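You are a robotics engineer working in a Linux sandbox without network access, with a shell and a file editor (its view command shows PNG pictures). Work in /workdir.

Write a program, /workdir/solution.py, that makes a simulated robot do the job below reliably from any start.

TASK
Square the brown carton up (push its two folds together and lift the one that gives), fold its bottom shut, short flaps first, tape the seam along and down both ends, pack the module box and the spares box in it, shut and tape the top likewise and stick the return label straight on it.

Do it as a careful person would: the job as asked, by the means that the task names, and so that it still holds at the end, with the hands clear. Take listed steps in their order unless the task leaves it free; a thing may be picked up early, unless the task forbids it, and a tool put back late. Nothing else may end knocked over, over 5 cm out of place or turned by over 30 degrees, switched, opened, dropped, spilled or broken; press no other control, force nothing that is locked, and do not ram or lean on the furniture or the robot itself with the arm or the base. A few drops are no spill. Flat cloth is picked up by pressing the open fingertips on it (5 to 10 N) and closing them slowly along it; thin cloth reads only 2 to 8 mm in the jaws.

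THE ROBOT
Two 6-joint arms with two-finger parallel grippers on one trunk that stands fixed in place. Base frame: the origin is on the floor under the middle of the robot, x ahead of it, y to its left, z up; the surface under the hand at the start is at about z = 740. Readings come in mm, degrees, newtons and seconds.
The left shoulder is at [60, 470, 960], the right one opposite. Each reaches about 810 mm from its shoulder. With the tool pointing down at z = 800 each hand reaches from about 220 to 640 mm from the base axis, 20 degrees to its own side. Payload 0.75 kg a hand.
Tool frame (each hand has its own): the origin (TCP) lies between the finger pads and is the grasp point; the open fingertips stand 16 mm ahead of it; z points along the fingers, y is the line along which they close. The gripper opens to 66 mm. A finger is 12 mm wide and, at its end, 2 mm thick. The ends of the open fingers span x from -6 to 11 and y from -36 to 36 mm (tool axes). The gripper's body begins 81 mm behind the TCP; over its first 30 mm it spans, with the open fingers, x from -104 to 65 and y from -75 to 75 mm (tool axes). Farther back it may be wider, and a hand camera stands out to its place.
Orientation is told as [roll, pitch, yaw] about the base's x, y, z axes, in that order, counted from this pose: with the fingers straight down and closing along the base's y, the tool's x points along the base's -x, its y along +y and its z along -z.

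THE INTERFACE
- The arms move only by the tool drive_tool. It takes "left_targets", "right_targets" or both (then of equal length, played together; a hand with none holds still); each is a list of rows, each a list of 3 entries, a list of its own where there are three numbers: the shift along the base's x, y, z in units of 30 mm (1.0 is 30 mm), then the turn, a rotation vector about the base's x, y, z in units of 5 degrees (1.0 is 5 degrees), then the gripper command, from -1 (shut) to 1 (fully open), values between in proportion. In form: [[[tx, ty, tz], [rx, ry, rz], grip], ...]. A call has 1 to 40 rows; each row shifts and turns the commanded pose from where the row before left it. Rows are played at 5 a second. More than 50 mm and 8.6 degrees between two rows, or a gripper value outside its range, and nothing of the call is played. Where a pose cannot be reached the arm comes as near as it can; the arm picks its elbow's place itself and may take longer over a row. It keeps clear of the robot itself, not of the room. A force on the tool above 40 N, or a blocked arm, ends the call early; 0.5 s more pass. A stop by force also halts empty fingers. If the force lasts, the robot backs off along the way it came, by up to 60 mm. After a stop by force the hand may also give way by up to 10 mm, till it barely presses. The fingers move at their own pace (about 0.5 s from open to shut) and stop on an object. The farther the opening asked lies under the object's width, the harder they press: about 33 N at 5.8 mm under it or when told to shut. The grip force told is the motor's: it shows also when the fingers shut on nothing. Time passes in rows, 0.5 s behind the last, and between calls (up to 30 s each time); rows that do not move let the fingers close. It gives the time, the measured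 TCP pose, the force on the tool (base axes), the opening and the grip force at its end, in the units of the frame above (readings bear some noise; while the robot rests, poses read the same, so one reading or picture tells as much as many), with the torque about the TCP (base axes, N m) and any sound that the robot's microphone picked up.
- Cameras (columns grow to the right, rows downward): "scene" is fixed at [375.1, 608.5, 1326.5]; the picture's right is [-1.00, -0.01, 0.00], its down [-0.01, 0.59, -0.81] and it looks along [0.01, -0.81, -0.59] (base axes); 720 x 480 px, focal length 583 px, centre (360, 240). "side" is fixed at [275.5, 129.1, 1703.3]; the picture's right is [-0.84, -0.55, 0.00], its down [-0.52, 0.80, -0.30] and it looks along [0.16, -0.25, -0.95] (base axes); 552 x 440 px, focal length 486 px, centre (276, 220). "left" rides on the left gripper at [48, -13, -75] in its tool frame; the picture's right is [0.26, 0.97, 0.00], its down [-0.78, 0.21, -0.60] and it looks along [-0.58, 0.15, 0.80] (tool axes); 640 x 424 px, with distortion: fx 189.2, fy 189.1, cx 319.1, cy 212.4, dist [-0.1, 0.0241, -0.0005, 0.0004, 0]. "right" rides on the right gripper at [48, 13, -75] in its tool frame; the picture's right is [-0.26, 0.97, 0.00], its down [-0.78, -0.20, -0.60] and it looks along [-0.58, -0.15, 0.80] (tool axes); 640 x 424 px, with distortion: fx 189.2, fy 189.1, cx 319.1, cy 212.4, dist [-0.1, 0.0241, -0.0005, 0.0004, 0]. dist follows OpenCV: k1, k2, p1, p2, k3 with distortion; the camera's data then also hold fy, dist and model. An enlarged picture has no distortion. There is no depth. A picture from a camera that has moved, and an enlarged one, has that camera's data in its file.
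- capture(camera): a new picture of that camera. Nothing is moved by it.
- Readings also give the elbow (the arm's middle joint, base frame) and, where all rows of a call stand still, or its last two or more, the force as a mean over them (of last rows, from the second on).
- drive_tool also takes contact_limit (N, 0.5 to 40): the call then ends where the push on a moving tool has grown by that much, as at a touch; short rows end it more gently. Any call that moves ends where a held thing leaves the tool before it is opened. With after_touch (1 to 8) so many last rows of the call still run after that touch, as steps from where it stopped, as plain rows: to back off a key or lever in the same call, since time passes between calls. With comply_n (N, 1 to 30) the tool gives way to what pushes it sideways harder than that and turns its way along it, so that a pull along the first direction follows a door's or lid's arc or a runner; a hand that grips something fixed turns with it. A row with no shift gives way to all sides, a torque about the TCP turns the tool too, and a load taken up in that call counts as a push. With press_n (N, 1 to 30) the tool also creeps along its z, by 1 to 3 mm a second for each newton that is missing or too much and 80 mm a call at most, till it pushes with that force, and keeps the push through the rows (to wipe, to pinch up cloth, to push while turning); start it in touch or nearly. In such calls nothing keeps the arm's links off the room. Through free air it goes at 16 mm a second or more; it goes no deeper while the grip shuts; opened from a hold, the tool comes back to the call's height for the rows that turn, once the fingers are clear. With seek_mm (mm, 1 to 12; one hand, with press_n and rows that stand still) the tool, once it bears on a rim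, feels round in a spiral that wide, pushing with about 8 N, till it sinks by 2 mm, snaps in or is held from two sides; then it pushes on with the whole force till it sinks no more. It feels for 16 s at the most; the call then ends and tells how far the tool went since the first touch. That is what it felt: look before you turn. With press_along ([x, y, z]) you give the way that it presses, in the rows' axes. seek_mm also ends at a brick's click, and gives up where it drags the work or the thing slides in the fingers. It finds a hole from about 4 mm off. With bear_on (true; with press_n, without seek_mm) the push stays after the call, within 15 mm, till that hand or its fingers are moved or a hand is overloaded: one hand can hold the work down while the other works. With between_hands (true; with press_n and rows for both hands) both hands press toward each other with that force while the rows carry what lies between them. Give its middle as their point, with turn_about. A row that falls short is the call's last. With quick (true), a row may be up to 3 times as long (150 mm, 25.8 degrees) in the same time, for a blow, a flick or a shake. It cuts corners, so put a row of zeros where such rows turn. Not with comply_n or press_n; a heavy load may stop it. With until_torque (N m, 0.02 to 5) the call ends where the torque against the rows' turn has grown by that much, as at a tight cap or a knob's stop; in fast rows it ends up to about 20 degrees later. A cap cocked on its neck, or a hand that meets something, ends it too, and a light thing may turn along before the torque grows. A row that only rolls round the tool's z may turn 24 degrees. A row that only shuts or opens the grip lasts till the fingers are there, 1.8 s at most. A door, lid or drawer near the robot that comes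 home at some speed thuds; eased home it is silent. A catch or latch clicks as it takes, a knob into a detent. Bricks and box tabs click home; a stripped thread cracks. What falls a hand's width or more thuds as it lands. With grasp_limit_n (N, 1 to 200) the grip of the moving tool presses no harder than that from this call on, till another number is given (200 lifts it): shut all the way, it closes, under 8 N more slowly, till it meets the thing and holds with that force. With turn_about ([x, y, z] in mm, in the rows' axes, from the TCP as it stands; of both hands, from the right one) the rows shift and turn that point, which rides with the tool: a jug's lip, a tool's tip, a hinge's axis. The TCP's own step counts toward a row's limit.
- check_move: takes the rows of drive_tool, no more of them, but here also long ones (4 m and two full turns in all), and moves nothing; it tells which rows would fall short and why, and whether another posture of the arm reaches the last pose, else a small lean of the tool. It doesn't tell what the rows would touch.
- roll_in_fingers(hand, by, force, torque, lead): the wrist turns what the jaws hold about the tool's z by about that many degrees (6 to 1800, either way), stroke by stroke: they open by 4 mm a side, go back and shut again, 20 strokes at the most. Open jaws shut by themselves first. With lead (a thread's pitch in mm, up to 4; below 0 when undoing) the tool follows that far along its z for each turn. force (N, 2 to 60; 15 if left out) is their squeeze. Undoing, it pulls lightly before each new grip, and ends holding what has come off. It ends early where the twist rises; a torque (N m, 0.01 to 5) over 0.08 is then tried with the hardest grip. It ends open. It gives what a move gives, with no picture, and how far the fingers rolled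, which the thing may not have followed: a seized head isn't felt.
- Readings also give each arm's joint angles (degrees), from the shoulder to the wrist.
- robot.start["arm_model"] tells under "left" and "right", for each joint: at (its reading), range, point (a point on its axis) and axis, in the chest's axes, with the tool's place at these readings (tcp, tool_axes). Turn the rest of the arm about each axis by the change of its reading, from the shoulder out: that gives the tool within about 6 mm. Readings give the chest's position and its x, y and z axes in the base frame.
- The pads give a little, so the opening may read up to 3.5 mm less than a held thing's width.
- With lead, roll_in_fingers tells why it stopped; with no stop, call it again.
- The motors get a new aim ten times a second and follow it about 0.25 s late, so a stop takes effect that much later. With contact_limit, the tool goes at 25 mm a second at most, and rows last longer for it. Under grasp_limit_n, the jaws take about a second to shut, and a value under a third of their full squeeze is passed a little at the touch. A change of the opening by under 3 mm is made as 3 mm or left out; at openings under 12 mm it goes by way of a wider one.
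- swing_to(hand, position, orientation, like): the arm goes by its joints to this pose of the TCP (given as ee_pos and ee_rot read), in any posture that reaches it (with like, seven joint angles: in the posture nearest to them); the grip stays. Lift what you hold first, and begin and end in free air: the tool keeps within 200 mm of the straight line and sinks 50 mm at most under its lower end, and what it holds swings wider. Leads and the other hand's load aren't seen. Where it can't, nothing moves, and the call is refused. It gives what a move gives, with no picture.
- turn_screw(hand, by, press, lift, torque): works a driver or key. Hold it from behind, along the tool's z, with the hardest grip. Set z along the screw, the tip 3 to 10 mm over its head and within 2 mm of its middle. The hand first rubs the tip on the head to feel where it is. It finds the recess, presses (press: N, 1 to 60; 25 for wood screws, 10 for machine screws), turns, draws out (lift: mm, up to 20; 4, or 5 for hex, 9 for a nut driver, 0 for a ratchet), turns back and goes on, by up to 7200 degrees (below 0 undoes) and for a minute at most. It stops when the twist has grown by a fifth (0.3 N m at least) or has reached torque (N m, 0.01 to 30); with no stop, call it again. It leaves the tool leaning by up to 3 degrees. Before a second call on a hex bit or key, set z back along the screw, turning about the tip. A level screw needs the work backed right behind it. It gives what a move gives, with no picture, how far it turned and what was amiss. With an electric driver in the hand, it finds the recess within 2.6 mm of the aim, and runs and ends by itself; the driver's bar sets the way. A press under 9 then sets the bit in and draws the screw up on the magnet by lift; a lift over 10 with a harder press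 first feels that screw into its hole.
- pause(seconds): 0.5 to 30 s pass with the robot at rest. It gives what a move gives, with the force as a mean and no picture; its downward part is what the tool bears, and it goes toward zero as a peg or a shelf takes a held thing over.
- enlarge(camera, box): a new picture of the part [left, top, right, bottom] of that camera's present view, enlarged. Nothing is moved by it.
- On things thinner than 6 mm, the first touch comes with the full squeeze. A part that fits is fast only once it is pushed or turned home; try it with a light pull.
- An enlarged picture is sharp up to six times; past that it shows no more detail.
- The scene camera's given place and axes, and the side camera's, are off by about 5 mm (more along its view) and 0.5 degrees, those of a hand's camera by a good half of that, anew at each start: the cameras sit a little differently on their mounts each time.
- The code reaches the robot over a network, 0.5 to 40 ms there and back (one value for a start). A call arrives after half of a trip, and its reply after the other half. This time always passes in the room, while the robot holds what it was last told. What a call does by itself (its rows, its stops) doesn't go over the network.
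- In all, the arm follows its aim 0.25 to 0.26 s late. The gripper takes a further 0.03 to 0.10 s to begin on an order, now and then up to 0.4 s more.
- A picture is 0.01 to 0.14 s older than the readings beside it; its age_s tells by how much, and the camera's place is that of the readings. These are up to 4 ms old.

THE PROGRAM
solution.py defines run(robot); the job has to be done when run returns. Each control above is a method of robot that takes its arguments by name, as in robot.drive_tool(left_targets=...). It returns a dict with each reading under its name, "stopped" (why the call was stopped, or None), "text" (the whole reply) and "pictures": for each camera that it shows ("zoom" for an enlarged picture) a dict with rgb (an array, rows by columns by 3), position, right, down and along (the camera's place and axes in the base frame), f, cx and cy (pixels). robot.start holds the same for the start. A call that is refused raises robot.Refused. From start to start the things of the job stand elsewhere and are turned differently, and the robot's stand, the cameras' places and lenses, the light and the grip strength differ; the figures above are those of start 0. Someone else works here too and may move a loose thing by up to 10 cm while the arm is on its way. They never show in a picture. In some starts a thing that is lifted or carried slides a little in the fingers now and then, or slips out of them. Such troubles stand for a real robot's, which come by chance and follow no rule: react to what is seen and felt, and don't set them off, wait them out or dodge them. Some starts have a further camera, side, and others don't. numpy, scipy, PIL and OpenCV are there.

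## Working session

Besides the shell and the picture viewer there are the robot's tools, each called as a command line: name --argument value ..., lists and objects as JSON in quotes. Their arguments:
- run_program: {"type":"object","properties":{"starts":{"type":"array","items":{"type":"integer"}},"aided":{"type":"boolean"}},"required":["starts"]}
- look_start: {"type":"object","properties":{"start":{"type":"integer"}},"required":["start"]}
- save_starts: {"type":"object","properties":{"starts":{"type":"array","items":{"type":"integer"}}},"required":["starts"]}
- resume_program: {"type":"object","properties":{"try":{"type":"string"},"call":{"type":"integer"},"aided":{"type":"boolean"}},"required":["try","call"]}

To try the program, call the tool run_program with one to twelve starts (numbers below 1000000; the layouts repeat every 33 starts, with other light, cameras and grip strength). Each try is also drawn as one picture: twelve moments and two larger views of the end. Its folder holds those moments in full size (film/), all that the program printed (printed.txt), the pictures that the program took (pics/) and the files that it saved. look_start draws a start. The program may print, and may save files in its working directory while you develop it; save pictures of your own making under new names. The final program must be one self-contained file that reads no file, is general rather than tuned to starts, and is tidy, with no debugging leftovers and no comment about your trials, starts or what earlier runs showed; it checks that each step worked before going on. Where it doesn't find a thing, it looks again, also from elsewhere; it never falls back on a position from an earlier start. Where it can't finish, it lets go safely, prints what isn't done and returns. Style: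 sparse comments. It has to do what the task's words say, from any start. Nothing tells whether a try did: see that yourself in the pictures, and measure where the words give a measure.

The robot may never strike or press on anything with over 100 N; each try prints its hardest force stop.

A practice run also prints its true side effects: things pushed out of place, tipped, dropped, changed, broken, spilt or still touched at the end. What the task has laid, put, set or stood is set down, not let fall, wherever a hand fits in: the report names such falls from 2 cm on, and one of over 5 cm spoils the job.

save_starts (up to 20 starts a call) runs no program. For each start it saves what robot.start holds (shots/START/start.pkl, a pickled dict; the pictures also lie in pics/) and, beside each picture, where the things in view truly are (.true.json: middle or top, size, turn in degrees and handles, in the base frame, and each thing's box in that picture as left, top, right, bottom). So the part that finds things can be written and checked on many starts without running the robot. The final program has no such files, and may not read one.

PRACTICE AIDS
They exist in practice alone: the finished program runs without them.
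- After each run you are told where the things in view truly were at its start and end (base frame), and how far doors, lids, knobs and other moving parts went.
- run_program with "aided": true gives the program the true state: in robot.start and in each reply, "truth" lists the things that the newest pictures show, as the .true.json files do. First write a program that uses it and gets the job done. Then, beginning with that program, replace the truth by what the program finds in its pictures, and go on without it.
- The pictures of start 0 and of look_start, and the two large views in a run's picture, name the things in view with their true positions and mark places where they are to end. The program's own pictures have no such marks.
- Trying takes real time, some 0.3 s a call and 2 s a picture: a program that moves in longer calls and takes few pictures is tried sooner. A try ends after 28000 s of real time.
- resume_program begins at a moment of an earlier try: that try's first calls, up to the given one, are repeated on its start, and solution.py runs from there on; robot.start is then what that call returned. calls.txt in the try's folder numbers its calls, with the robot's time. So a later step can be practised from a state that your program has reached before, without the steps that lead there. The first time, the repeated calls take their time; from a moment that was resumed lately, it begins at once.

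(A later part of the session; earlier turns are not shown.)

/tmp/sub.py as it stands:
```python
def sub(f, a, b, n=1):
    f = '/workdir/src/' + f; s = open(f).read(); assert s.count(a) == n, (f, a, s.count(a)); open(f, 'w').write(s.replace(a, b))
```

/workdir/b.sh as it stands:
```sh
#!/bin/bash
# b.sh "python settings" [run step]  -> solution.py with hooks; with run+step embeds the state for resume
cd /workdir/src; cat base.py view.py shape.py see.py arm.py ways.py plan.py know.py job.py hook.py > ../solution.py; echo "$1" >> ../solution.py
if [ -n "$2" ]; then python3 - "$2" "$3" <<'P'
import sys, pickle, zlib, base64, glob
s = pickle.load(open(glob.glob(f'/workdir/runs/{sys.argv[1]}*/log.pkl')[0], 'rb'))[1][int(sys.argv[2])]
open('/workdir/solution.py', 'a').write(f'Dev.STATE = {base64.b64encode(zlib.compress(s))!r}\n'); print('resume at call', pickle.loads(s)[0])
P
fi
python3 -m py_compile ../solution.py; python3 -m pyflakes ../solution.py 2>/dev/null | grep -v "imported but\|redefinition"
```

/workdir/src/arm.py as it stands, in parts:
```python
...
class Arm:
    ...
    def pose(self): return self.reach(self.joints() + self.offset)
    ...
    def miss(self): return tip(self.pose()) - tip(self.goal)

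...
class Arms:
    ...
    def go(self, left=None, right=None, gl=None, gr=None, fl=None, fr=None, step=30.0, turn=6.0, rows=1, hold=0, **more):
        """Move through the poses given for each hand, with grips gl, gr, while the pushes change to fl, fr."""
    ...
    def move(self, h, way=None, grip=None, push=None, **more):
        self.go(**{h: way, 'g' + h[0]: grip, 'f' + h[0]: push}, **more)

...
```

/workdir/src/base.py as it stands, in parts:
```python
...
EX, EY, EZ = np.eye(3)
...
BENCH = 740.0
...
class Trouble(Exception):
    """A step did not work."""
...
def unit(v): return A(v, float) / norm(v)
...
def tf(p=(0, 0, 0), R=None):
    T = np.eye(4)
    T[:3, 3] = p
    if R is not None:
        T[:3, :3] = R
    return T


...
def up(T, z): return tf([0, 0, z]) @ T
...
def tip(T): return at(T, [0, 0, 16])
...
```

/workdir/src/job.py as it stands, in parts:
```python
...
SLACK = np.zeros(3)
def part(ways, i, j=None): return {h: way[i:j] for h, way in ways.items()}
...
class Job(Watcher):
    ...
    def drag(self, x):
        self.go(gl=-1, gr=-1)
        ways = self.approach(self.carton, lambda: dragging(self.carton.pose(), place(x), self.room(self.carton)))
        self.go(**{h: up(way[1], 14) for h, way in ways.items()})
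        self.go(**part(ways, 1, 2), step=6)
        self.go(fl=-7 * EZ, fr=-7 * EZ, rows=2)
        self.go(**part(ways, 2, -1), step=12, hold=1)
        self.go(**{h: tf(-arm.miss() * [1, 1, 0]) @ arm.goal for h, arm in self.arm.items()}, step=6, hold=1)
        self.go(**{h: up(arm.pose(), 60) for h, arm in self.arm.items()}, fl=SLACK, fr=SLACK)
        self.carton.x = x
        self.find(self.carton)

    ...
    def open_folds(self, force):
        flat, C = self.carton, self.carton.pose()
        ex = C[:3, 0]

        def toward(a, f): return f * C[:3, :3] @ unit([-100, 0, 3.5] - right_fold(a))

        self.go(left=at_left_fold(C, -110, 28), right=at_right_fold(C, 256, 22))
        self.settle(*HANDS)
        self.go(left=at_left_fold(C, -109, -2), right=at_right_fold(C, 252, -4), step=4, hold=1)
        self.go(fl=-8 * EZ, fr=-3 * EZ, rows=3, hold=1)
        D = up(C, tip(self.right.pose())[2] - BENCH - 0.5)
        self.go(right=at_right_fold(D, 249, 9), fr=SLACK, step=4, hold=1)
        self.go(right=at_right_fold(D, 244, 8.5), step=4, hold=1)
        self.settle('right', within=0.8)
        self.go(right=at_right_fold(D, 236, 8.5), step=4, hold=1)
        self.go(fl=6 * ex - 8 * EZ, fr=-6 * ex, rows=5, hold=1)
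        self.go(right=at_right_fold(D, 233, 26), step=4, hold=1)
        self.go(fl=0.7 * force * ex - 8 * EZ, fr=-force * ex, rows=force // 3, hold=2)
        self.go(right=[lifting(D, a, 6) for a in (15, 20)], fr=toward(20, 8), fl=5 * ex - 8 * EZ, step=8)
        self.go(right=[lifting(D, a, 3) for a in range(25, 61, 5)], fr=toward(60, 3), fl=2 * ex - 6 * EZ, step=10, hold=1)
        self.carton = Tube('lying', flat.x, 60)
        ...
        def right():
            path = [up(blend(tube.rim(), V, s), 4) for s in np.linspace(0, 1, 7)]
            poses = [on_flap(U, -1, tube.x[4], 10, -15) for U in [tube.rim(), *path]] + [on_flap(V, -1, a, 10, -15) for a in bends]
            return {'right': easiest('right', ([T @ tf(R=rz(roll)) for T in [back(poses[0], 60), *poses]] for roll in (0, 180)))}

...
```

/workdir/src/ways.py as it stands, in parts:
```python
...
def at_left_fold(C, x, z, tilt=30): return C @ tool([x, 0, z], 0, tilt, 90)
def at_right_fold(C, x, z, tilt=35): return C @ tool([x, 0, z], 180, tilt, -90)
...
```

```bash
cd /workdir; cat src/hook.py; grep -v "tour:" runs/085_start3/log.txt | cut -c1-260 | tail -42
```

```text
# ======== development hooks
import pickle, time, traceback, base64, zlib, copy, io
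np.set_printoptions(suppress=True, linewidth=200)
class Dev:
    n = 0; log = []; now = {}; out = None; states = {}; STATE = None; override = (); last = 99; pics = 0; tries = 3; first = 0
def say(*a):
    if Dev.out is None: Dev.out = open('log.txt', 'w')
    t = ' '.join(map(str, a)).replace('. ', ' ').replace('.]', ']').replace('[ ', '[')
    while '  ' in t: t = t.replace('  ', ' ')
    print(f'[{Dev.n}]', t.replace('[ ', '['), file=Dev.out, flush=True)
_call = Arms.call
def call(self, name, **k):
    Dev.n += 1
    r = _call(self, name, **k)
    if name == 'capture': Dev.now.update({t['name']: t for t in r.get('truth', [])})
    if name in ('drive_tool', 'swing_to'):
        Dev.now = {}
        hs = [h for h in HANDS if h + '_targets' in k or k.get('hand') == h]
        extra = [f'{a}: {b}'[:150] for a, b in r.items() if not any(w in a for w in ('_ee_', 'contact_force', 'moment', 'gripper_width', 'grip_force', 'joint', 'elbow', 'chest', 'text', 'clock', 'truth', 'pictures', 'mean force', 'so far', 'stopped in')) and b is not None]
        if 'out of reach' in r['text']: extra.append(r['text'][r['text'].index('out of reach'):][:160].replace('\n', ' '))
        fr = [f for f in traceback.extract_stack() if f.name not in ('call', 'go', 'move', 'enter', 'hop', 'settle', 'approach', 'stand_by', 'find')][-1]
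        say(f'{fr.name[:6]}:{fr.lineno}', 'hop' if name == 'swing_to' else '', ' | '.join(f"{h[0]} {tip(self.arm[h].pose()).round()} e{self.arm[h].miss().round()} {norm(turn_between(self.arm[h].goal, self.arm[h].pose())):.0f}d F{A(r[h + '_contact_force']).round()} w{r[h + '_gripper_width']}" for h in hs), *extra)
    return r
Arms.call = call
_look = Arms.look
def look(self, h):
    v = _look(self, h); v.n = Dev.n; return v
Arms.look = look
NAMES = {'brown carton': 'fw', **{f'brown carton {n} wall': n[0] + 'w' for n in ('left', 'right', 'back')},
         **{f'brown carton {n} {e} flap': n[0] + e[0] for n in ('left', 'right', 'back', 'front') for e in ('top', 'bottom')}}
def true_carton(now):
    t = {NAMES[n]: v for n, v in now.items() if n in NAMES}
    if len(t) < 3: return None
    a = ([t[n]['now'] for n in ('lw', 'rw') if n in t] + [180 - t[n]['now'] for n in ('bw',) if n in t] + [90])[0]
    c = [A([-100, 0, 3.5]), A([100, 0, 3.5])]; c += [c[1] + 140 * A([cd(a), 0, sd(a)]), c[0] + 140 * A([cd(a), 0, sd(a)])]
    M, hinge = {}, {}
    for i, n in enumerate('frbl'):
        p, q = c[i], c[(i + 1) % 4]; u = unit(q - p); m = np.cross(u, EY); H = 44 if i % 2 else 48
        W = tf((p + q) / 2 - 1.75 * m - (c[0] + c[2]) / 2, np.column_stack([u, EY, m])); M[n + 'w'] = W[:3, 3]
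        for e, s in (('b', -1), ('t', 1)):
            hinge[n + e] = at(W, [0, s * H, 0])
            if n + e in t: M[n + e] = at(W @ tf([0, s * H, 0], rx(s * t[n + e]['now'])), [0, s * 36, 0])
    P, Q = A([M[n] for n in t]), A([t[n]['centre'] for n in t], float)
    R = Rotation.align_vectors(Q - Q.mean(0), P - P.mean(0))[0].as_matrix(); B = tf(Q.mean(0) - R @ P.mean(0), R)
    return B, a, {n: (at(B, p), t[n]['now'] if n in t else np.nan) for n, p in hinge.items()}
def true_x(thing, now):
    if thing.name == 'carton':
        r = true_carton(now)
        if r is None: return None, ''
        B, a, flaps = r; state = getattr(thing, 'state', 'flat')
        if state in ('flat', 'lying'):
            C = B @ tf([-70 * cd(a), 0, -3.5 - 70 * sd(a)]); x = A([*C[:2, 3], yaw_of(C), a, 0, 0, 0, 0])
            return x[:len(thing.x)], f'z{C[2, 3]:.0f} a{a:.0f} up{B[2, 2]:.2f}'
        x = A([*B[:2, 3], thing.x[2] + wrap(yaw_of(B) - thing.x[2], 180), a if B[2, 1] < 0 else 180 - a, 0, 0, 0, 0]); U = place(x, B[2, 3] + 46)
        for i, p in enumerate(([0, -72, 0], [102, 0, 0], [0, 72, 0], [-102, 0, 0])): x[4 + i] = min(flaps.values(), key=lambda f: norm(f[0] - at(U, p)))[1]
        return x, f'z{B[2, 3]:.0f} up{B[2, 1]:.3f}'
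    g = now.get({'tape gun': 'blue tape gun', 'label feeder': 'return label'}.get(thing.name, thing.name))
    if g is None: return None, ''
    return A([*g['centre'][:2], thing.x[2] + wrap(g['yaw'] - thing.x[2], thing.period)]), f"z{g['centre'][2]:.0f} t{g['tilt']}"
def light(views):
    out = []
    for v in views:
        w = copy.copy(v); w.rgb = w.sorted = None; w.camera = copy.deepcopy(v.camera); out.append(w)
    return out
_locate = Watcher.locate
def locate(self, thing, views, within=130):
    e = dict(n=Dev.n, thing=copy.deepcopy(thing), others=copy.deepcopy(self.things(thing)), views=light(views), now=dict(Dev.now))
    ok = _locate(self, thing, views, within); x, note = true_x(thing, Dev.now); e.update(true=x, got=thing.x.copy()); Dev.log.append(e)
    say('SEE', thing.name, getattr(thing, 'state', ''), thing.x.round(), f'm{thing.match:.2f} n{thing.support}', '' if ok else 'LOST', *(('err', (thing.x - x).round(), note) if x is not None else ()))
    if x is not None and (getattr(thing, 'state', thing.name) in Dev.override): thing.x = np.where(np.isnan(x), thing.x, x); return True
    return ok
Watcher.locate = locate
_in_hand = Watcher.in_hand
def in_hand(self, h, thing, grip, *cameras):
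    G = _in_hand(self, h, thing, grip, *cameras); D = G @ inv(grip); g = Dev.now.get({'tape gun': 'blue tape gun'}.get(thing.name, thing.name)); T = self.arm[h].pose() @ G
    note = ''
    if g and 'gun' in thing.name: note = f"err centre {((at(T, [0, 0, 29]) - g['centre']) @ T[:3, :3]).round()} handle {((at(T, [-93, -16, 29]) - g['handles'][0]) @ T[:3, :3]).round()}"
    elif g: note = f"err {(at(T, [0, 0, thing.size[2] / 2]) - g['centre']).round()} yaw {wrap(yaw_of(T) - g['yaw'], 180):.0f} tilt {g['tilt']}"
    say('HELD', thing.name, D[:3, 3].round(1), vr(D[:3, :3]).round(1), note); return G
Watcher.in_hand = in_hand
class Loader(pickle.Unpickler):
    def find_class(self, module, name): return globals()[name] if name in ('Arm', 'Camera', 'Thing', 'Tube', 'View', 'Held') else super().find_class(module, name)
class Saver(pickle.Pickler):
    def reducer_override(self, o):
        if type(o).__name__ in ('Arm', 'Camera', 'Thing', 'Tube', 'View', 'Held'):
            import types
            return types.SimpleNamespace, (), {**{k: v for k, v in o.__dict__.items() if k != 'reply'}, 'cls': type(o).__name__}
        return NotImplemented
def freeze(o):
    f = io.BytesIO(); Saver(f).dump(o); return f.getvalue()
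def thaw(data):
    import types
    memo = {}
    def fix(o):
        if isinstance(o, types.SimpleNamespace):
            if id(o) not in memo:
                n = memo[id(o)] = object.__new__(globals()[o.cls]); n.__dict__.update({k: fix(v) for k, v in o.__dict__.items() if k != 'cls'})
            return memo[id(o)]
        if isinstance(o, dict): return {k: fix(v) for k, v in o.items()}
        return type(o)(map(fix, o)) if isinstance(o, (list, tuple)) else o
    keep = pickle.loads(data); return fix(keep)
def run(robot):
    job = Job(robot)
    if Dev.STATE:
        Dev.n, Dev.first, d = thaw(zlib.decompress(base64.b64decode(Dev.STATE))); job.__dict__.update(d)
        for arm in job.arm.values(): arm.reply = robot.start
    try:
        for i, (what, step) in list(enumerate(job.steps()))[Dev.first:Dev.last + 1]:
            Dev.states[i] = freeze((Dev.n, i, {k: v for k, v in job.__dict__.items() if k not in ('robot', 'reply')})); say('STEP', i, what)
            for _ in range(Dev.tries):
                try: step(); break
                except Trouble as why:
                    where = ' '.join(f'{f.name}:{f.lineno}' for f in traceback.extract_tb(why.__traceback__)[1:])
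                    print(f'[{Dev.n}] {i} {str(why)[:110]}'); say('TROUBLE', why, where); job.looks(); job.let_go()
            else: print('Not done', i); return
    except Exception: say('CRASH', traceback.format_exc()); raise
    finally: open('log.pkl', 'wb').write(freeze((Dev.log, Dev.states)))
[43] drag:1276 l [268 -136 942] e[-1 -1 -2] 0d F[6 -15 -1] w0.0 | r [214 -334 945] e[-2 1 1] 0d F[2 3 2] w0.0
[44] drag:1277 r [386 -365 911] e[-1 -1 -3] 1d F[-0 1 2] w0.0
[45] drag:1277 hop r [375 -351 865] e[-11 12 -49] 15d F[-0 2 0] w0.0
[46] drag:1277 l [323 -132 824] e[1 1 2] 0d F[-7 16 2] w0.0 | r [325 -355 821] e[1 -1 -2] 1d F[-2 0 2] w0.0
[49] SEE carton [338 -178 -95] m0.80 n103 err [-2 -0 1] z740 a2 up1.00
[50] drag:1277 l [323 -131 823] e[1 0 1] 0d F[4 -10 0] w0.0 | r [325 -356 821] e[1 -3 -2] 1d F[-2 -0 -0] w0.0
[51] drag:1278 l [323 -130 768] e[1 1 2] 0d F[-0 4 4] w0.0 | r [324 -355 765] e[1 -2 -2] 0d F[1 0 3] w0.0
[52] drag:1279 l [324 -132 757] e[1 0 5] 0d F[-7 15 11] w0.0 | r [324 -356 753] e[1 -3 0] 0d F[-6 -4 16] w0.0
[53] drag:1280 l [324 -133 757] e[2 -1 5] 0d F[2 -6 13] w0.0 | r [325 -356 753] e[2 -3 0] 0d F[-4 -4 16] w0.0
[54] drag:1281 l [318 -135 754] e[3 2 2] 0d F[-5 11 13] w0.0 | r [291 -358 756] e[4 -2 3] 1d F[10 2 2] w0.0
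[55] drag:1282 l [318 -135 754] e[6 3 2] 0d F[-4 12 12] w0.0 | r [289 -358 756] e[7 -4 3] 1d F[7 -1 8] w0.0
[56] drag:1283 l [317 -134 808] e[-1 1 -6] 1d F[-0 0 -7] w0.0 | r [292 -359 817] e[3 -1 1] 1d F[-0 -0 -1] w0.0
[57] drag:1285 r [348 -347 827] e[1 -0 0] 0d F[2 -1 -2] w0.0
[58] drag:1285 hop r [372 -364 885] e[25 -17 58] 17d F[2 -3 -4] w0.0
[59] drag:1285 l [269 -137 939] e[-1 -2 -5] 0d F[4 -10 -2] w0.0 | r [214 -333 945] e[-2 2 1] 0d F[3 5 2] w0.0
[62] SEE carton [324 -182 -101] m0.90 n131 err [-3 -2 2] z740 a2 up1.00
[63] drag:1276 l [269 -137 940] e[-1 -2 -4] 0d F[5 -13 -2] w0.0 | r [214 -333 945] e[-2 2 1] 0d F[3 4 2] w0.0
[64] drag:1277 r [382 -365 909] e[-0 -4 -4] 1d F[-0 3 3] w0.0
[65] drag:1277 hop r [368 -346 859] e[-14 15 -54] 17d F[0 2 1] w0.0
[66] drag:1277 l [315 -133 825] e[2 1 3] 1d F[0 -2 4] w0.0 | r [294 -356 824] e[2 -2 1] 0d F[7 3 -4] w0.0
[69] SEE carton [325 -180 -101] m0.81 n95 err [-2 -0 1] z740 a2 up1.00
[70] drag:1277 l [315 -131 822] e[1 1 0] 0d F[4 -12 -1] w0.0 | r [292 -350 823] e[1 2 0] 0d F[8 -1 -2] w0.0
[71] drag:1278 l [315 -130 767] e[1 1 1] 0d F[-1 1 3] w0.0 | r [290 -350 767] e[-2 1 0] 1d F[1 1 2] w0.0
[72] drag:1279 l [315 -132 757] e[2 0 5] 0d F[-4 11 11] w0.0 | r [288 -353 753] e[-3 -1 0] 1d F[-12 -6 22] w0.0
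[73] drag:1280 l [315 -132 758] e[2 -0 6] 0d F[-2 6 15] w0.0 | r [289 -353 753] e[-3 -1 -0] 0d F[-9 -3 24] w0.0
[74] drag:1281 l [316 -133 754] e[1 3 2] 1d F[-8 19 16] w0.0 | r [288 -354 756] e[1 2 3] 1d F[1 4 13] w0.0
[75] drag:1282 l [318 -135 753] e[5 5 1] 1d F[-6 18 14] w0.0 | r [287 -356 756] e[1 2 3] 1d F[4 6 5] w0.0
[76] drag:1283 l [316 -134 808] e[-2 1 -5] 1d F[0 -1 -7] w0.0 | r [288 -356 818] e[1 -0 2] 0d F[0 2 -4] w0.0
[77] drag:1285 r [359 -349 843] e[-0 0 0] 0d F[2 -2 -2] w0.0
[78] drag:1285 hop r [377 -366 896] e[17 -16 53] 16d F[2 -1 -4] w0.0
[79] drag:1285 l [266 -135 942] e[-3 0 -2] 0d F[3 -8 -4] w0.0 | r [215 -334 945] e[-0 1 1] 0d F[5 3 2] w0.0
[82] SEE carton [325 -184 -101] m0.89 n126 err [-3 -2 2] z740 a2 up1.00
[83] square:1303 l [266 -135 942] e[-3 0 -2] 0d F[2 -7 -4] w0.0 | r [215 -334 945] e[-0 1 1] 0d F[2 3 1] w0.0
[84] square:1305 l [349 -64 829] e[1 2 -1] 0d F[2 -3 3] w0.0 | r [276 -440 830] e[1 -1 0] 0d F[6 -2 -6] w0.0
[87] SEE carton [331 -182 -103] m0.91 n116 err [3 -1 -0] z740 a2 up1.00
[88] square:1305 l [358 -65 831] e[1 -0 1] 0d F[-9 13 1] w0.0 | r [274 -436 831] e[0 -0 1] 0d F[6 -4 -4] w0.0
[89] open_f:1318 l [353 -75 769] e[-2 0 1] 0d F[-8 12 3] w0.0 | r [271 -431 763] e[-3 1 1] 0d F[-2 0 4] w0.0
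[90] open_f:1319 l [355 -76 769] e[0 -1 1] 0d F[-10 14 4] w0.0 | r [276 -433 761] e[2 -1 -1] 0d F[-4 1 4] w0.0
[91] open_f:1319 l [355 -76 768] e[1 -1 0] 0d F[-9 10 3] w0.0 | r [274 -432 762] e[0 -0 0] 0d F[4 -2 -8] w0.0
[92] open_f:1319 l [354 -74 767] e[-1 1 -1] 0d F[2 -3 2] w0.0
[93] open_f:1320 l [355 -75 741] e[1 1 3] 0d F[3 -4 2] w0.0 | r [276 -428 740] e[1 0 4] 1d F[-0 -0 7] w0.0 stopped: stopped in row 9 (right hand): the force on the tool passed its limit at 48 N (the readings are from after the stop); the commanded pose is n
[93] TROUBLE stopped in row 9 (right hand): the force on the tool passed its limit at 48 N (the readings are from after the stop); the commanded pose is now the measured one square_up:1308 open_folds:1320 go:751 check:770
```

```bash
cd /workdir; ls runs/085_start3 runs/085_start3/film runs/085_start3/pics | tr '\n' ' ' | cut -c1-1500; echo; tail -5 runs/085_start3/calls.txt | cut -c1-600; cat dev/job0.py | head -80
```

```text
runs/085_start3: calls.txt film film.png log.pkl log.txt pics printed.txt solution.py  runs/085_start3/film: 00_0s.png 01_20s.png 02_39s.png 03_53s.png 04_84s.png 05_95s.png 06_108s.png 07_129s.png 08_140s.png 09_158s.png 10_167s.png 11_176s.png  runs/085_start3/pics: 000_left.json 000_left.png 000_right.json 000_right.png 000_scene.json 000_scene.png 000_side.json 000_side.png 002_left.json 002_left.png 003_right.json 003_right.png 006_left.json 006_left.png 007_right.json 007_right.png 008_scene.json 008_scene.png 012_left.json 012_left.png 013_right.json 013_right.png 016_left.json 016_left.png 017_right.json 017_right.png 018_scene.json 018_scene.png 021_left.json 021_left.png 022_right.json 022_right.png 026_left.json 026_left.png 027_right.json 027_right.png 032_left.json 032_left.png 033_right.json 033_right.png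 038_left.json 038_left.png 039_right.json 039_right.png 040_scene.json 040_scene.png 052_left.json 052_left.png 053_right.json 053_right.png 054_scene.json 054_scene.png 060_left.json 060_left.png 061_right.json 061_right.png 062_scene.json 062_scene.png 075_left.json 075_left.png 076_right.json 076_right.png 077_scene.json 077_scene.png 083_left.json 083_left.png 084_right.json 084_right.png 085_scene.json 085_scene.png 098_left.json 098_left.png 099_right.json 099_right.png 100_scene.json 100_scene.png 104_left.json 104_left.png 105_right.json 105_right.png 106_scene.json 106_scene.png 114_left.json 114_left.png 115_right.json 115_right.png 116_scene.json 116

92 173.7 s drive_tool
93 176.2 s drive_tool
94 176.2 s capture
95 176.3 s capture
96 176.3 s capture

def see(b, C=None, tag='a'):
    b.snap(tag, 'side', centre=at(b.memo['C'] if C is None else C, [30, 0, 60]), size=260)
def true_lying(b):
    """Frame on the bench under the front wall, from whichever walls are in view."""
    see(b); t = b.now
    a = [t[n]['now'] for n in ('brown carton left wall', 'brown carton right wall') if n in t][0]
    w = t['brown carton back wall']; ey = -A(w['axis']); ey[2] = 0
    ey = unit(ey); ex = np.cross(ey, EZ)
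    p = A(w['centre']) - 140 * cd(a) * ex
    if 'brown carton' in t: p = A(t['brown carton']['centre'])
    C = tf([p[0], p[1], TABLE], np.column_stack([ex, ey, EZ])); b.memo['C'] = C
    return C, a
def yaw_of(C): return np.degrees(np.arctan2(C[1, 0], C[0, 0]))
def drag(b, C, G):
    L = lambda C, z: tool(at(C, [-30, 0, z]), yaw_of(C) + 20, 30, 0)
    R = lambda C, z: tool(at(C, [170, 0, z]), yaw_of(C) + 170, 15, 0)
    b.go(left=L(C, 120), right=R(C, 120), gl=-1, gr=-1)
    b.go(left=L(C, 22), right=R(C, 25)); b.go(left=L(C, 9), right=R(C, 12), step=6)
    b.go(fl=-7 * EZ, fr=-7 * EZ, rows=2)
    way = [blend(C, G, s) for s in np.linspace(0, 1, 6)[1:]]
    b.go(left=[L(c, 9) for c in way], right=[R(c, 12) for c in way], step=12, hold=1)
    b.go(left=L(G, 100), right=R(G, 100), fl=0 * EZ, fr=0 * EZ)
corner = lambda a: A([100 + 140 * cd(a), 3.5 + 140 * sd(a)])
def pop(b, C):
    ex = C[:3, 0]; y = yaw_of(C)
    L = lambda x, z, t=30: tool(at(C, [x, 0, z]), y, t, 90)
    R = lambda x, z, t=35: tool(at(C, [x, 0, z]), y + 180, t, -90)
    b.go(left=L(-125, 100), right=R(265, 100), gl=-1, gr=-1)
    b.go(left=L(-108, 20), right=R(255, 25)); b.settle('left', 'right')
    b.go(left=L(-108, 0), right=R(250, 8.5), step=4, hold=1)
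    b.go(fl=-8 * EZ, rows=3, hold=1)
    b.go(right=R(242, 8.5), step=4, hold=1); b.settle('right', tol=0.7)
    b.go(right=R(236, 8.5), step=4, hold=1)
    b.go(fl=6 * ex - 8 * EZ, fr=-6 * ex, rows=5, hold=1)
    b.go(right=R(233, 26), step=4, hold=1)
    for f in (12, 16, 20, 23, 26, 29, 32):
        b.go(fl=f * .7 * ex - 8 * EZ, fr=-f * ex, rows=3, hold=2)
        C, a = true_lying(b)
        if a > 5: break
    def notch(a, up):
        p = corner(a) + 2 * A([cd(a / 2), sd(a / 2)])
        return R(p[0], p[1] + up, 35 + min(a, 40) * 15 / 40)
    def toward(a, f):
        d = unit(corner(a) - [-100, 3.5]); return -f * (d[0] * ex + d[1] * EZ)
    b.go(right=[notch(a, 6) for a in (15, 20)], fr=toward(20, 8), fl=5 * ex - 8 * EZ, step=8)
    b.go(right=[notch(a, 3) for a in range(25, 71, 5)], fr=toward(60, 3), fl=2 * ex - 6 * EZ, step=10, hold=1); see(b)
    b.go(right=[tf(0.3 * (70 - a) * ex) @ notch(a, 0) for a in range(65, 19, -5)], fr=0 * EZ, fl=-6 * EZ, step=12)
    b.shift('right', 25 * ex, gr=1)
def square(b):
    C, a0 = true_lying(b); ex = C[:3, 0]; y = yaw_of(C)
    L = lambda x, z, t=30: tool(at(C, [x, 0, z]), y, t, 90)
    def vee(a, s, out=0):
        t = np.interp(a, [50, 90], [52, 35])
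        u = max(a, 90 - t)
        p = corner(a) - s * A([cd(u), sd(u)]) + (3.5 + out) * A([sd(u), -cd(u)]) + 33 * A([-cd(t), sd(t)])
        return tool(at(C, [p[0], 0, p[1]]), y + 180, t, -90)
    b.go(right=[vee(a0, -10, 12), vee(a0, 22, 10)], step=10)
    xl = at(inv(C), tip(b.cmd['left']))[0]
    b.go(right=[vee(a, 22) for a in np.linspace(a0, 60, 8)], step=12)
    b.go(right=[vee(a, 24) for a in np.linspace(65, 90, 6)], left=[L(xl, 0, t) for t in np.linspace(30, 43, 6)], step=10, hold=1)
    C, a = true_lying(b)
    b.go(right=vee(90, 35), step=5); b.go(fr=-14 * EZ, rows=4, hold=1); see(b)
    b.go(left=[L(-115, 8, 43), L(-125, 20, 40), L(-170, 110, 40)], fl=0 * EZ)
def wedge(b):
    C, a = true_lying(b); ex = C[:3, 0]; y = yaw_of(C)
    b.shift('right', 140 * cd(a) * -ex, step=3, hold=1); C, a = true_lying(b)
    def F(a, z=45):
        r = np.interp(a, [80, 120], [52, 40])
        return tool(at(C, [-101.75 + r * sd(a) - 5 * cd(a), -44 - r * cd(a) - 5 * sd(a), z]), y + np.interp(a, [0, 120], [20, 50]), 62, 0)
    b.swing('left', tf([0, 50, 40]) @ F(-10), True); b.go(left=F(-10)); b.settle('left')
    for lo, hi in ((0, 60), (70, 90), (100, 125)):
        b.go(left=[F(a) for a in np.linspace(lo, hi, 5)], step=10, hold=1); see(b)
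```

View /workdir/runs/085_start3/film/11_176s.png

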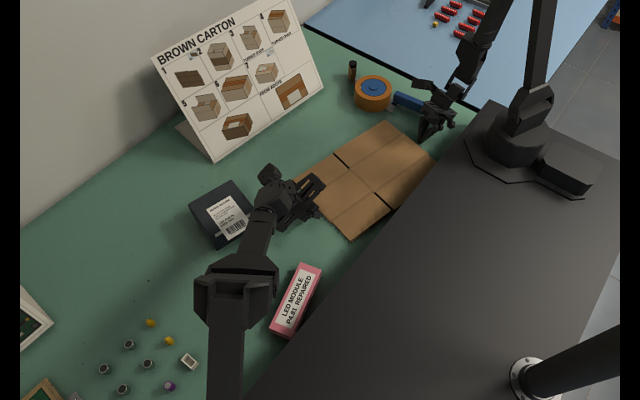

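```bash
cd /workdir; cat runs/085_start3/printed.txt; cat dev/job1.py | head -70; ls runs/085_start3/pics | tail -8; grep -v "tour:" runs/085_start3/log.txt | cut -c1-200 | head -16
```

```text
[93] 1 stopped in row 9 (right hand): the force on the tool passed its limit at 48 N (the readings are from after the
Not done 1

NAMES = {'brown carton': 'fw', **{f'brown carton {n} wall': n[0] + 'w' for n in ('left', 'right', 'back')},
         **{f'brown carton {n} {e} flap': n[0] + e[0] for n in ('left', 'right', 'back', 'front') for e in ('top', 'bottom')}}
def base_of(B, a): return B @ tf([-70 * cd(a), 0, -3.5 - 70 * sd(a)])
def mid_of(C, a): return C @ tf([70 * cd(a), 0, 3.5 + 70 * sd(a)])
def see(b, tag='a', cam='side', size=260):
    b.snap(tag, cam, centre=b.memo['B'][:3, 3], size=size)
def true_pose(b, B=None, **k):
    """Frame at the middle of the tube, its angle and the flaps' angles."""
    if B is not None: b.memo['B'] = B
    see(b, **k); t = {NAMES[n]: v for n, v in b.now.items() if n in NAMES}; B = b.memo['B']
    a = ([t[n]['now'] for n in ('lw', 'rw') if n in t] + [180 - t[n]['now'] for n in ('bw',) if n in t] + [90])[0]
    f = {n: v['now'] for n, v in t.items() if n[1] != 'w'}
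    pose = lambda x: tf(B[:3, 3] + x[:3], rv(x[3:]) @ B[:3, :3])
    def err(x):
        P = panels(base_of(pose(x), a), a, **f)
        return np.concatenate([P[n][0][:3, 3] - v['centre'] for n, v in t.items()] + [x * .01])
    s = least_squares(err, np.zeros(6)); B = pose(s.x); b.memo['B'] = B
    b.say('B', B[:3, 3].round(), 'X', B[:3, 0].round(2), 'Y', B[:3, 1].round(2), a, 'res', np.abs(s.fun).max().round(1))
    return B, a, f
def yaw_of(C): return np.degrees(np.arctan2(C[1, 0], C[0, 0]))
def true_lying(b):
    B, a, f = true_pose(b); C = base_of(B, a)
    return tf([C[0, 3], C[1, 3], TABLE], rz(yaw_of(C))), a
corner = lambda a: A([100 + 140 * cd(a), 3.5 + 140 * sd(a)])
def pop(b, C):
    ex = C[:3, 0]; y = yaw_of(C)
    L = lambda x, z, t=30: tool(at(C, [x, 0, z]), y, t, 90)
    R = lambda x, z, t=35: tool(at(C, [x, 0, z]), y + 180, t, -90)
    b.go(left=L(-125, 100), right=R(265, 100), gl=-1, gr=-1)
    b.go(left=L(-108, 30), right=R(255, 25)); b.settle('left', 'right')
    b.go(left=L(-108, 0), right=R(250, 8.5), step=4, hold=1)
    b.go(fl=-8 * EZ, rows=3, hold=1)
    b.go(right=R(242, 8.5), step=4, hold=1); b.settle('right', tol=0.7)
    b.go(right=R(236, 8.5), step=4, hold=1)
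    b.go(fl=6 * ex - 8 * EZ, fr=-6 * ex, rows=5, hold=1)
    b.go(right=R(233, 26), step=4, hold=1)
    for f in (12, 16, 20, 23, 26, 29, 32):
        b.go(fl=f * .7 * ex - 8 * EZ, fr=-f * ex, rows=3, hold=2)
        C, a = true_lying(b)
        if a > 5: break
    def notch(a, up):
        p = corner(a) + 2 * A([cd(a / 2), sd(a / 2)])
        return R(p[0], p[1] + up, np.interp(a, [0, 40, 80, 120], [35, 50, 50, 35]))
    def toward(a, f):
        d = unit(corner(a) - [-100, 3.5]); return -f * (d[0] * ex + d[1] * EZ)
    xl = at(inv(C), tip(b.cmd['left']))[0]
    b.go(right=[notch(a, 6) for a in (15, 20)], fr=toward(20, 8), fl=5 * ex - 8 * EZ, step=8)
    b.go(right=[notch(a, 3) for a in range(25, 61, 5)], fr=toward(60, 3), fl=2 * ex - 6 * EZ, step=10, hold=1); true_lying(b)
    b.go(right=[notch(a, 0) for a in range(65, 91, 5)], left=[L(xl, 0, t) for t in np.linspace(30, 46, 6)], fr=toward(90, 3), step=10, hold=1)
    b.go(fr=-10 * EZ, rows=3, hold=1); true_lying(b)
    b.go(left=[L(-115, 8, 46), L(-125, 40, 40), L(-230, 200, 30)], fl=0 * EZ)
    b.go(right=[notch(a, 0) for a in range(95, 116, 5)], fr=-5 * EZ, step=10)
    b.go(right=[notch(a, 0) for a in range(120, 136, 5)], fr=-3 * EZ, step=8, hold=1); true_lying(b)
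    b.go(right=[notch(a, 2) for a in range(130, 49, -5)], fr=0 * EZ, step=12)
    b.shift('right', 30 * ex + 30 * EZ); b.shift('right', 60 * EZ); true_lying(b)
def turn(b, mid, yaw, by, spot, high, y0=(0, 0), squeeze=6):
    """Take the carton between the hands by its end walls, give it a quarter turn and set it down with `mid` at spot/high."""
    def hands(p, yaw, psi, out):
        R = rz(yaw) @ rx(psi)
        return [tf(p, R) @ tool([s * (105 + out), 0, 0], 90 + 90 * s, 48, 0) for s in (-1, 1)]
    def go(way, **k):
        l, r = zip(*[hands(*w) for w in way]); b.go(left=list(l), right=list(r), **k)
    ex = rz(yaw)[:, 0]; p0 = -by / 2; mid = A(mid, float)
    up = A([spot[0], spot[1], TABLE + 160]); y1 = spot[2]; end = A([up[0], up[1], TABLE + high])
    come = [(mid + [0, 0, 90], yaw, p0, 35), (mid, yaw, p0, 30)]
    over = [(up + (1 - s) * A([mid[0] - up[0], mid[1] - up[1], 0]), yaw + s * (y1 - yaw), p0 + s * by, 4) for s in np.linspace(0, 1, 13)]
    b.enter(**dict(zip(HANDS, map(list, zip(*[hands(*w) for w in come + [(mid, yaw, p0, 0)] + over + [(end, y1, -p0, 0)]])))))
    go(come[1:], gl=1, gr=1); b.settle(*HANDS); go([(mid, yaw, p0, 3)], step=4, hold=1); true_pose(b)
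    b.go(fl=squeeze * ex, fr=-squeeze * ex, rows=4, hold=1); true_pose(b)
106_scene.json
106_scene.png
114_left.json
114_left.png
115_right.json
115_right.png
116_scene.json
116_scene.png
[0] STEP 0 finding the things
[26] STEP 1 squaring the carton up
[27] drag:1276 l [362 53 976] e[-1 -2 5] 1d F[5 -5 0] w0.0 | r [330 -470 986] e[-2 -0 0] 1d F[4 -1 2] w0.0
[28] drag:1277 l [354 -102 823] e[-2 1 1] 0d F[-6 13 3] w0.0 | r [415 -314 822] e[-2 2 -1] 0d F[-6 -2 3] w0.0
[31] SEE carton [383 -144 -79] m0.86 n139 err [-0 -1 1] z740 a2 up1.00
[32] drag:1277 l [355 -104 823] e[0 0 1] 0d F[-6 12 1] w0.0 | r [416 -314 822] e[-1 2 -1] 0d F[-3 -2 2] w0.0
[33] drag:1278 l [354 -103 766] e[-1 0 0] 0d F[2 -3 4] w0.0 | r [414 -315 765] e[-3 1 -2] 0d F[2 1 4] w0.0
[34] drag:1279 l [354 -104 755] e[-1 -0 3] 0d F[-6 12 8] w0.0 | r [415 -315 753] e[-2 1 0] 0d F[-2 -1 13] w0.0
[35] drag:1280 l [354 -104 754] e[-1 -1 2] 0d F[-3 7 11] w0.0 | r [415 -315 753] e[-1 1 0] 0d F[-1 0 20] w0.0
[36] drag:1281 l [331 -129 754] e[16 8 2] 1d F[-4 14 12] w0.0 | r [289 -353 754] e[1 3 1] 1d F[7 4 -1] w0.0
[37] drag:1282 l [329 -131 754] e[29 14 2] 2d F[-2 15 14] w0.0 | r [286 -356 754] e[-0 2 1] 0d F[5 6 0] w0.0
[38] drag:1283 l [330 -128 807] e[1 3 -7] 1d F[1 -1 -6] w0.0 | r [286 -355 814] e[0 1 -0] 0d F[0 -0 -7] w0.0
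[39] drag:1285 l [268 -135 940] e[-1 0 -4] 1d F[1 -4 -4] w0.0 | r [214 -334 945] e[-2 1 1] 1d F[2 4 3] w0.0
[42] SEE carton [338 -179 -95] m0.90 n129 err [-2 -2 1] z740 a2 up1.00
[43] drag:1276 l [268 -136 942] e[-1 -1 -2] 0d F[6 -15 -1] w0.0 | r [214 -334 945] e[-2 1 1] 0d F[2 3 2] w0.0
[44] drag:1277 r [386 -365 911] e[-1 -1 -3] 1d F[-0 1 2] w0.0
```

```bash
cd /workdir/src; cat /tmp/sub.py; PYTHONPATH=/tmp python3 - <<'E'
from sub import sub
sub('arm.py', '''    def look(self, h):''', '''    def feel(self, h):
        """Lower the fingertips till they bear on something; returns their height there."""
        arm = self.arm[h]
        free = arm.miss()[2]
        for _ in range(7):
            self.move(h, up(arm.goal, -1.5), hold=1)
            if arm.miss()[2] > free + 1.6:
                return tip(arm.pose())[2]
        raise Trouble(f'the {h} hand feels nothing under it')

    def look(self, h):''')
sub('job.py', '''        self.go(fl=-7 * EZ, fr=-7 * EZ, rows=2)
        self.go(**part(ways, 2, -1), step=12, hold=1)
        self.go(**{h: tf(-arm.miss() * [1, 1, 0]) @ arm.goal for h, arm in self.arm.items()}, step=6, hold=1)
''', '''        self.go(fl=-5 * EZ, fr=-5 * EZ, rows=2, hold=1)
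        ways = {h: [up(T, self.arm[h].miss()[2]) for T in way[1:-1]] for h, way in ways.items()}
        self.go(**part(ways, 0, 1), **{'f' + h[0]: 2.5 * unit(tip(way[-1]) - tip(way[-2])) - 5 * EZ for h, way in ways.items()}, rows=2)
        self.go(**part(ways, 1), step=12, hold=1)
''')
sub('job.py', '''        self.go(left=at_left_fold(C, -109, -2), right=at_right_fold(C, 252, -4), step=4, hold=1)
        self.go(fl=-8 * EZ, fr=-3 * EZ, rows=3, hold=1)
        D = up(C, tip(self.right.pose())[2] - BENCH - 0.5)
        self.go(right=at_right_fold(D, 249, 9), fr=SLACK, step=4, hold=1)
''', '''        self.go(left=at_left_fold(C, -109, -2), right=at_right_fold(C, 254, 4), step=4, hold=1)
        self.go(fl=-8 * EZ, rows=3)
        D = up(C, self.feel('right') - BENCH - 0.5)
        self.go(right=at_right_fold(D, 249, 9), step=4, hold=1)
''')
E
cd ..; ./b.sh "Dev.tries = 1; Dev.override = ('lying','inverted','upright')" 085_start3 1; ./b.sh "Dev.tries = 1; Dev.override = ('lying','inverted','upright')"
```

```text
def sub(f, a, b, n=1):
    f = '/workdir/src/' + f; s = open(f).read(); assert s.count(a) == n, (f, a, s.count(a)); open(f, 'w').write(s.replace(a, b))
resume at call 26
```

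run_program --starts '[28,3]' --aided true

```text
start 28: the program ran to its end; ended at 240 s after 120 calls; force stops 0; side effects: rc carton back is still touched; picture: runs/086_start28/film.png
truly, at the start (base frame, mm): brown carton middle [359.0, -160.0, 742.0], turned -90.0 degrees; module box middle [288.0, 29.0, 755.0], turned 1.0 degrees; brown carton inside top [317.0, -160.0, 813.0], turned -90.0 degrees; spares box middle [296.0, 159.0, 756.0], turned -97.0 degrees; return label middle [446.0, 105.0, 815.0], turned -68.0 degrees; label feeder middle [477.0, 117.0, 777.0], turned -68.0 degrees; brown carton back wall middle [358.0, -300.0, 751.0], turned to 178.0 degrees (shut 90.0, open 0.0); brown carton left wall middle [359.0, -130.0, 748.0], turned to 2.0 degrees (shut 90.0, open 0.0); brown carton back bottom flap middle [274.0, -300.0, 751.0], turned to 0.0 degrees (shut 90.0, open 0.0); brown carton back top flap middle [442.0, -301.0, 751.0], turned to 0.0 degrees (shut 90.0, open 0.0); brown carton right wall middle [358.0, -330.0, 744.0], turned to 2.0 degrees (shut 90.0, open 0.0); brown carton front bottom flap middle [275.0, -160.0, 742.0], turned to 0.0 degrees (shut 90.0, open 0.0); brown carton left bottom flap middle [279.0, -130.0, 748.0], turned to 0.0 degrees (shut 90.0, open 0.0); power socket middle [325.0, 310.0, 749.0], turned 3.0 degrees; guide pin middle [390.0, 310.0, 753.0], turned -87.0 degrees; brown carton front top flap middle [443.0, -161.0, 742.0], turned to 0.0 degrees (shut 90.0, open 0.0)
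truly, at the end (base frame, mm): brown carton middle [337.0, -247.0, 871.0], turned -37.0 degrees; module box middle [450.0, 271.0, 755.0], turned 23.0 degrees; brown carton inside top [379.0, -190.0, 915.0], turned -37.0 degrees; spares box middle [296.0, 159.0, 756.0], turned -97.0 degrees; return label middle [446.0, 105.0, 815.0], turned -68.0 degrees; brown carton back bottom flap middle [441.0, -152.0, 959.0], turned to 0.6 degrees (shut 90.0, open 0.0); brown carton back wall middle [443.0, -150.0, 876.0], turned to 101.0 degrees (shut 90.0, open 0.0); brown carton right bottom flap middle [469.0, -262.0, 954.0], turned to -0.0 degrees (shut 90.0, open 0.0); brown carton right wall middle [471.0, -260.0, 874.0], turned to 79.0 degrees (shut 90.0, open 0.0); brown carton left bottom flap middle [307.0, -139.0, 953.0], turned to 0.4 degrees (shut 90.0, open 0.0); brown carton back top flap middle [445.0, -148.0, 792.0], turned to 0.0 degrees (shut 90.0, open 0.0); brown carton left wall middle [309.0, -137.0, 873.0], turned to 79.0 degrees (shut 90.0, open 0.0); brown carton front bottom flap middle [335.0, -248.0, 955.0], turned to 0.0 degrees (shut 90.0, open 0.0); brown carton right top flap middle [472.0, -259.0, 794.0], turned to -0.0 degrees (shut 90.0, open 0.0); brown carton left top flap middle [310.0, -135.0, 793.0], turned to 0.0 degrees (shut 90.0, open 0.0); brown carton front top flap middle [339.0, -244.0, 788.0], turned to 1.3 degrees (shut 90.0, open 0.0)
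truly, parts that move: brown carton back wall turns from 90 (shut) to 0 (open) degrees: 178 at the start, 45 to 178 on the way, 101 at the end; brown carton left wall turns from 90 (shut) to 0 (open) degrees: 2 at the start, 2 to 135 on the way, 79 at the end; brown carton back bottom flap turns from 90 (shut) to 0 (open) degrees: 0 at the start, 0 to 0.6 on the way, 0.6 at the end; brown carton back top flap turns from 90 (shut) to 0 (open) degrees: 0 at the start, 0 to 0 on the way, 0 at the end; brown carton right wall turns from 90 (shut) to 0 (open) degrees: 2 at the start, 2 to 135 on the way, 79 at the end; brown carton front bottom flap turns from 90 (shut) to 0 (open) degrees: 0 at the start, -0.1 to 0 on the way, 0 at the end; brown carton left bottom flap turns from 90 (shut) to 0 (open) degrees: 0 at the start, 0 to 0.5 on the way, 0.4 at the end; brown carton front top flap turns from 90 (shut) to 0 (open) degrees: 0 at the start, 0 to 1.3 on the way, 1.3 at the end
[117] 2 stopped in row 23 (left hand): the arm was blocked (hand on the other arm); the commanded pose is now the meas
Not done 2

start 3: the program ran to its end; ended at 240 s after 148 calls; force stops 1, the hardest at 40 N; side effects: rc carton is still touched; rc carton right is still touched; rc carton back is still touched; rc carton back bottom is still touched; rc carton left is still touched; picture: runs/086_start3/film.png
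truly, at the start (base frame, mm): brown carton middle [384.0, -143.0, 742.0], turned -80.0 degrees; module box middle [240.0, 130.0, 755.0], turned -74.0 degrees; brown carton inside top [342.0, -151.0, 813.0], turned -80.0 degrees; spares box middle [359.0, 167.0, 756.0], turned -24.0 degrees; return label middle [470.0, 93.0, 815.0], turned -104.0 degrees; label feeder middle [502.0, 85.0, 777.0], turned -104.0 degrees; brown carton left bottom flap middle [300.0, -128.0, 748.0], turned to 0.0 degrees (shut 90.0, open 0.0); brown carton front bottom flap middle [301.0, -158.0, 742.0], turned to 0.0 degrees (shut 90.0, open 0.0); brown carton left wall middle [378.0, -114.0, 748.0], turned to 2.0 degrees (shut 90.0, open 0.0); brown carton left top flap middle [457.0, -100.0, 748.0], turned to 0.0 degrees (shut 90.0, open 0.0); brown carton back bottom flap middle [326.0, -296.0, 751.0], turned to 0.0 degrees (shut 90.0, open 0.0); brown carton back wall middle [409.0, -281.0, 751.0], turned to 178.0 degrees (shut 90.0, open 0.0); brown carton front top flap middle [466.0, -128.0, 742.0], turned to 0.0 degrees (shut 90.0, open 0.0); brown carton back top flap middle [491.0, -266.0, 751.0], turned to 0.0 degrees (shut 90.0, open 0.0); power socket middle [325.0, 360.0, 749.0], turned 3.0 degrees; guide pin middle [390.0, 360.0, 753.0], turned -87.0 degrees
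truly, at the end (base frame, mm): brown carton middle [343.0, -172.0, 745.0], turned -108.0 degrees; module box middle [240.0, 130.0, 755.0], turned -74.0 degrees; brown carton inside top [303.0, -157.0, 817.0], turned -108.0 degrees; spares box middle [359.0, 167.0, 756.0], turned -24.0 degrees; return label middle [470.0, 93.0, 815.0], turned -104.0 degrees; brown carton left wall middle [352.0, -142.0, 756.0], turned to 6.8 degrees (shut 90.0, open 0.0); brown carton right wall middle [291.0, -333.0, 759.0], turned to 6.8 degrees (shut 90.0, open 0.0); brown carton left top flap middle [429.0, -167.0, 757.0], turned to -0.0 degrees (shut 90.0, open 0.0); brown carton back wall middle [301.0, -304.0, 770.0], turned to 173.2 degrees (shut 90.0, open 0.0); brown carton left bottom flap middle [276.0, -118.0, 756.0], turned to -0.2 degrees (shut 90.0, open 0.0); brown carton right bottom flap middle [215.0, -309.0, 758.0], turned to -1.1 degrees (shut 90.0, open 0.0); brown carton front top flap middle [423.0, -197.0, 746.0], turned to 0.4 degrees (shut 90.0, open 0.0); brown carton back top flap middle [381.0, -329.0, 771.0], turned to 0.0 degrees (shut 90.0, open 0.0); brown carton front bottom flap middle [263.0, -146.0, 745.0], turned to 0.6 degrees (shut 90.0, open 0.0); brown carton back bottom flap middle [221.0, -278.0, 769.0], turned to 1.8 degrees (shut 90.0, open 0.0); label feeder middle [502.0, 85.0, 777.0], turned -104.0 degrees
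truly, parts that move: brown carton left bottom flap turns from 90 (shut) to 0 (open) degrees: 0 at the start, -0.2 to 0 on the way, -0.2 at the end; brown carton front bottom flap turns from 90 (shut) to 0 (open) degrees: 0 at the start, 0 to 0.6 on the way, 0.6 at the end; brown carton left wall turns from 90 (shut) to 0 (open) degrees: 2 at the start, 2 to 11.2 on the way, 6.8 at the end; brown carton left top flap turns from 90 (shut) to 0 (open) degrees: 0 at the start, 0 to 0 on the way, -0 at the end; brown carton back bottom flap turns from 90 (shut) to 0 (open) degrees: 0 at the start, 0 to 1.8 on the way, 1.8 at the end; brown carton back wall turns from 90 (shut) to 0 (open) degrees: 178 at the start, 168.8 to 178 on the way, 173.2 at the end; brown carton front top flap turns from 90 (shut) to 0 (open) degrees: 0 at the start, 0 to 0.4 on the way, 0.4 at the end; brown carton back top flap turns from 90 (shut) to 0 (open) degrees: 0 at the start, 0 to 0 on the way, 0 at the end
[145] 1 stopped in row 11 (left hand): the force on the tool passed its limit at 40 N (the readings are from after the
Not done 1
```

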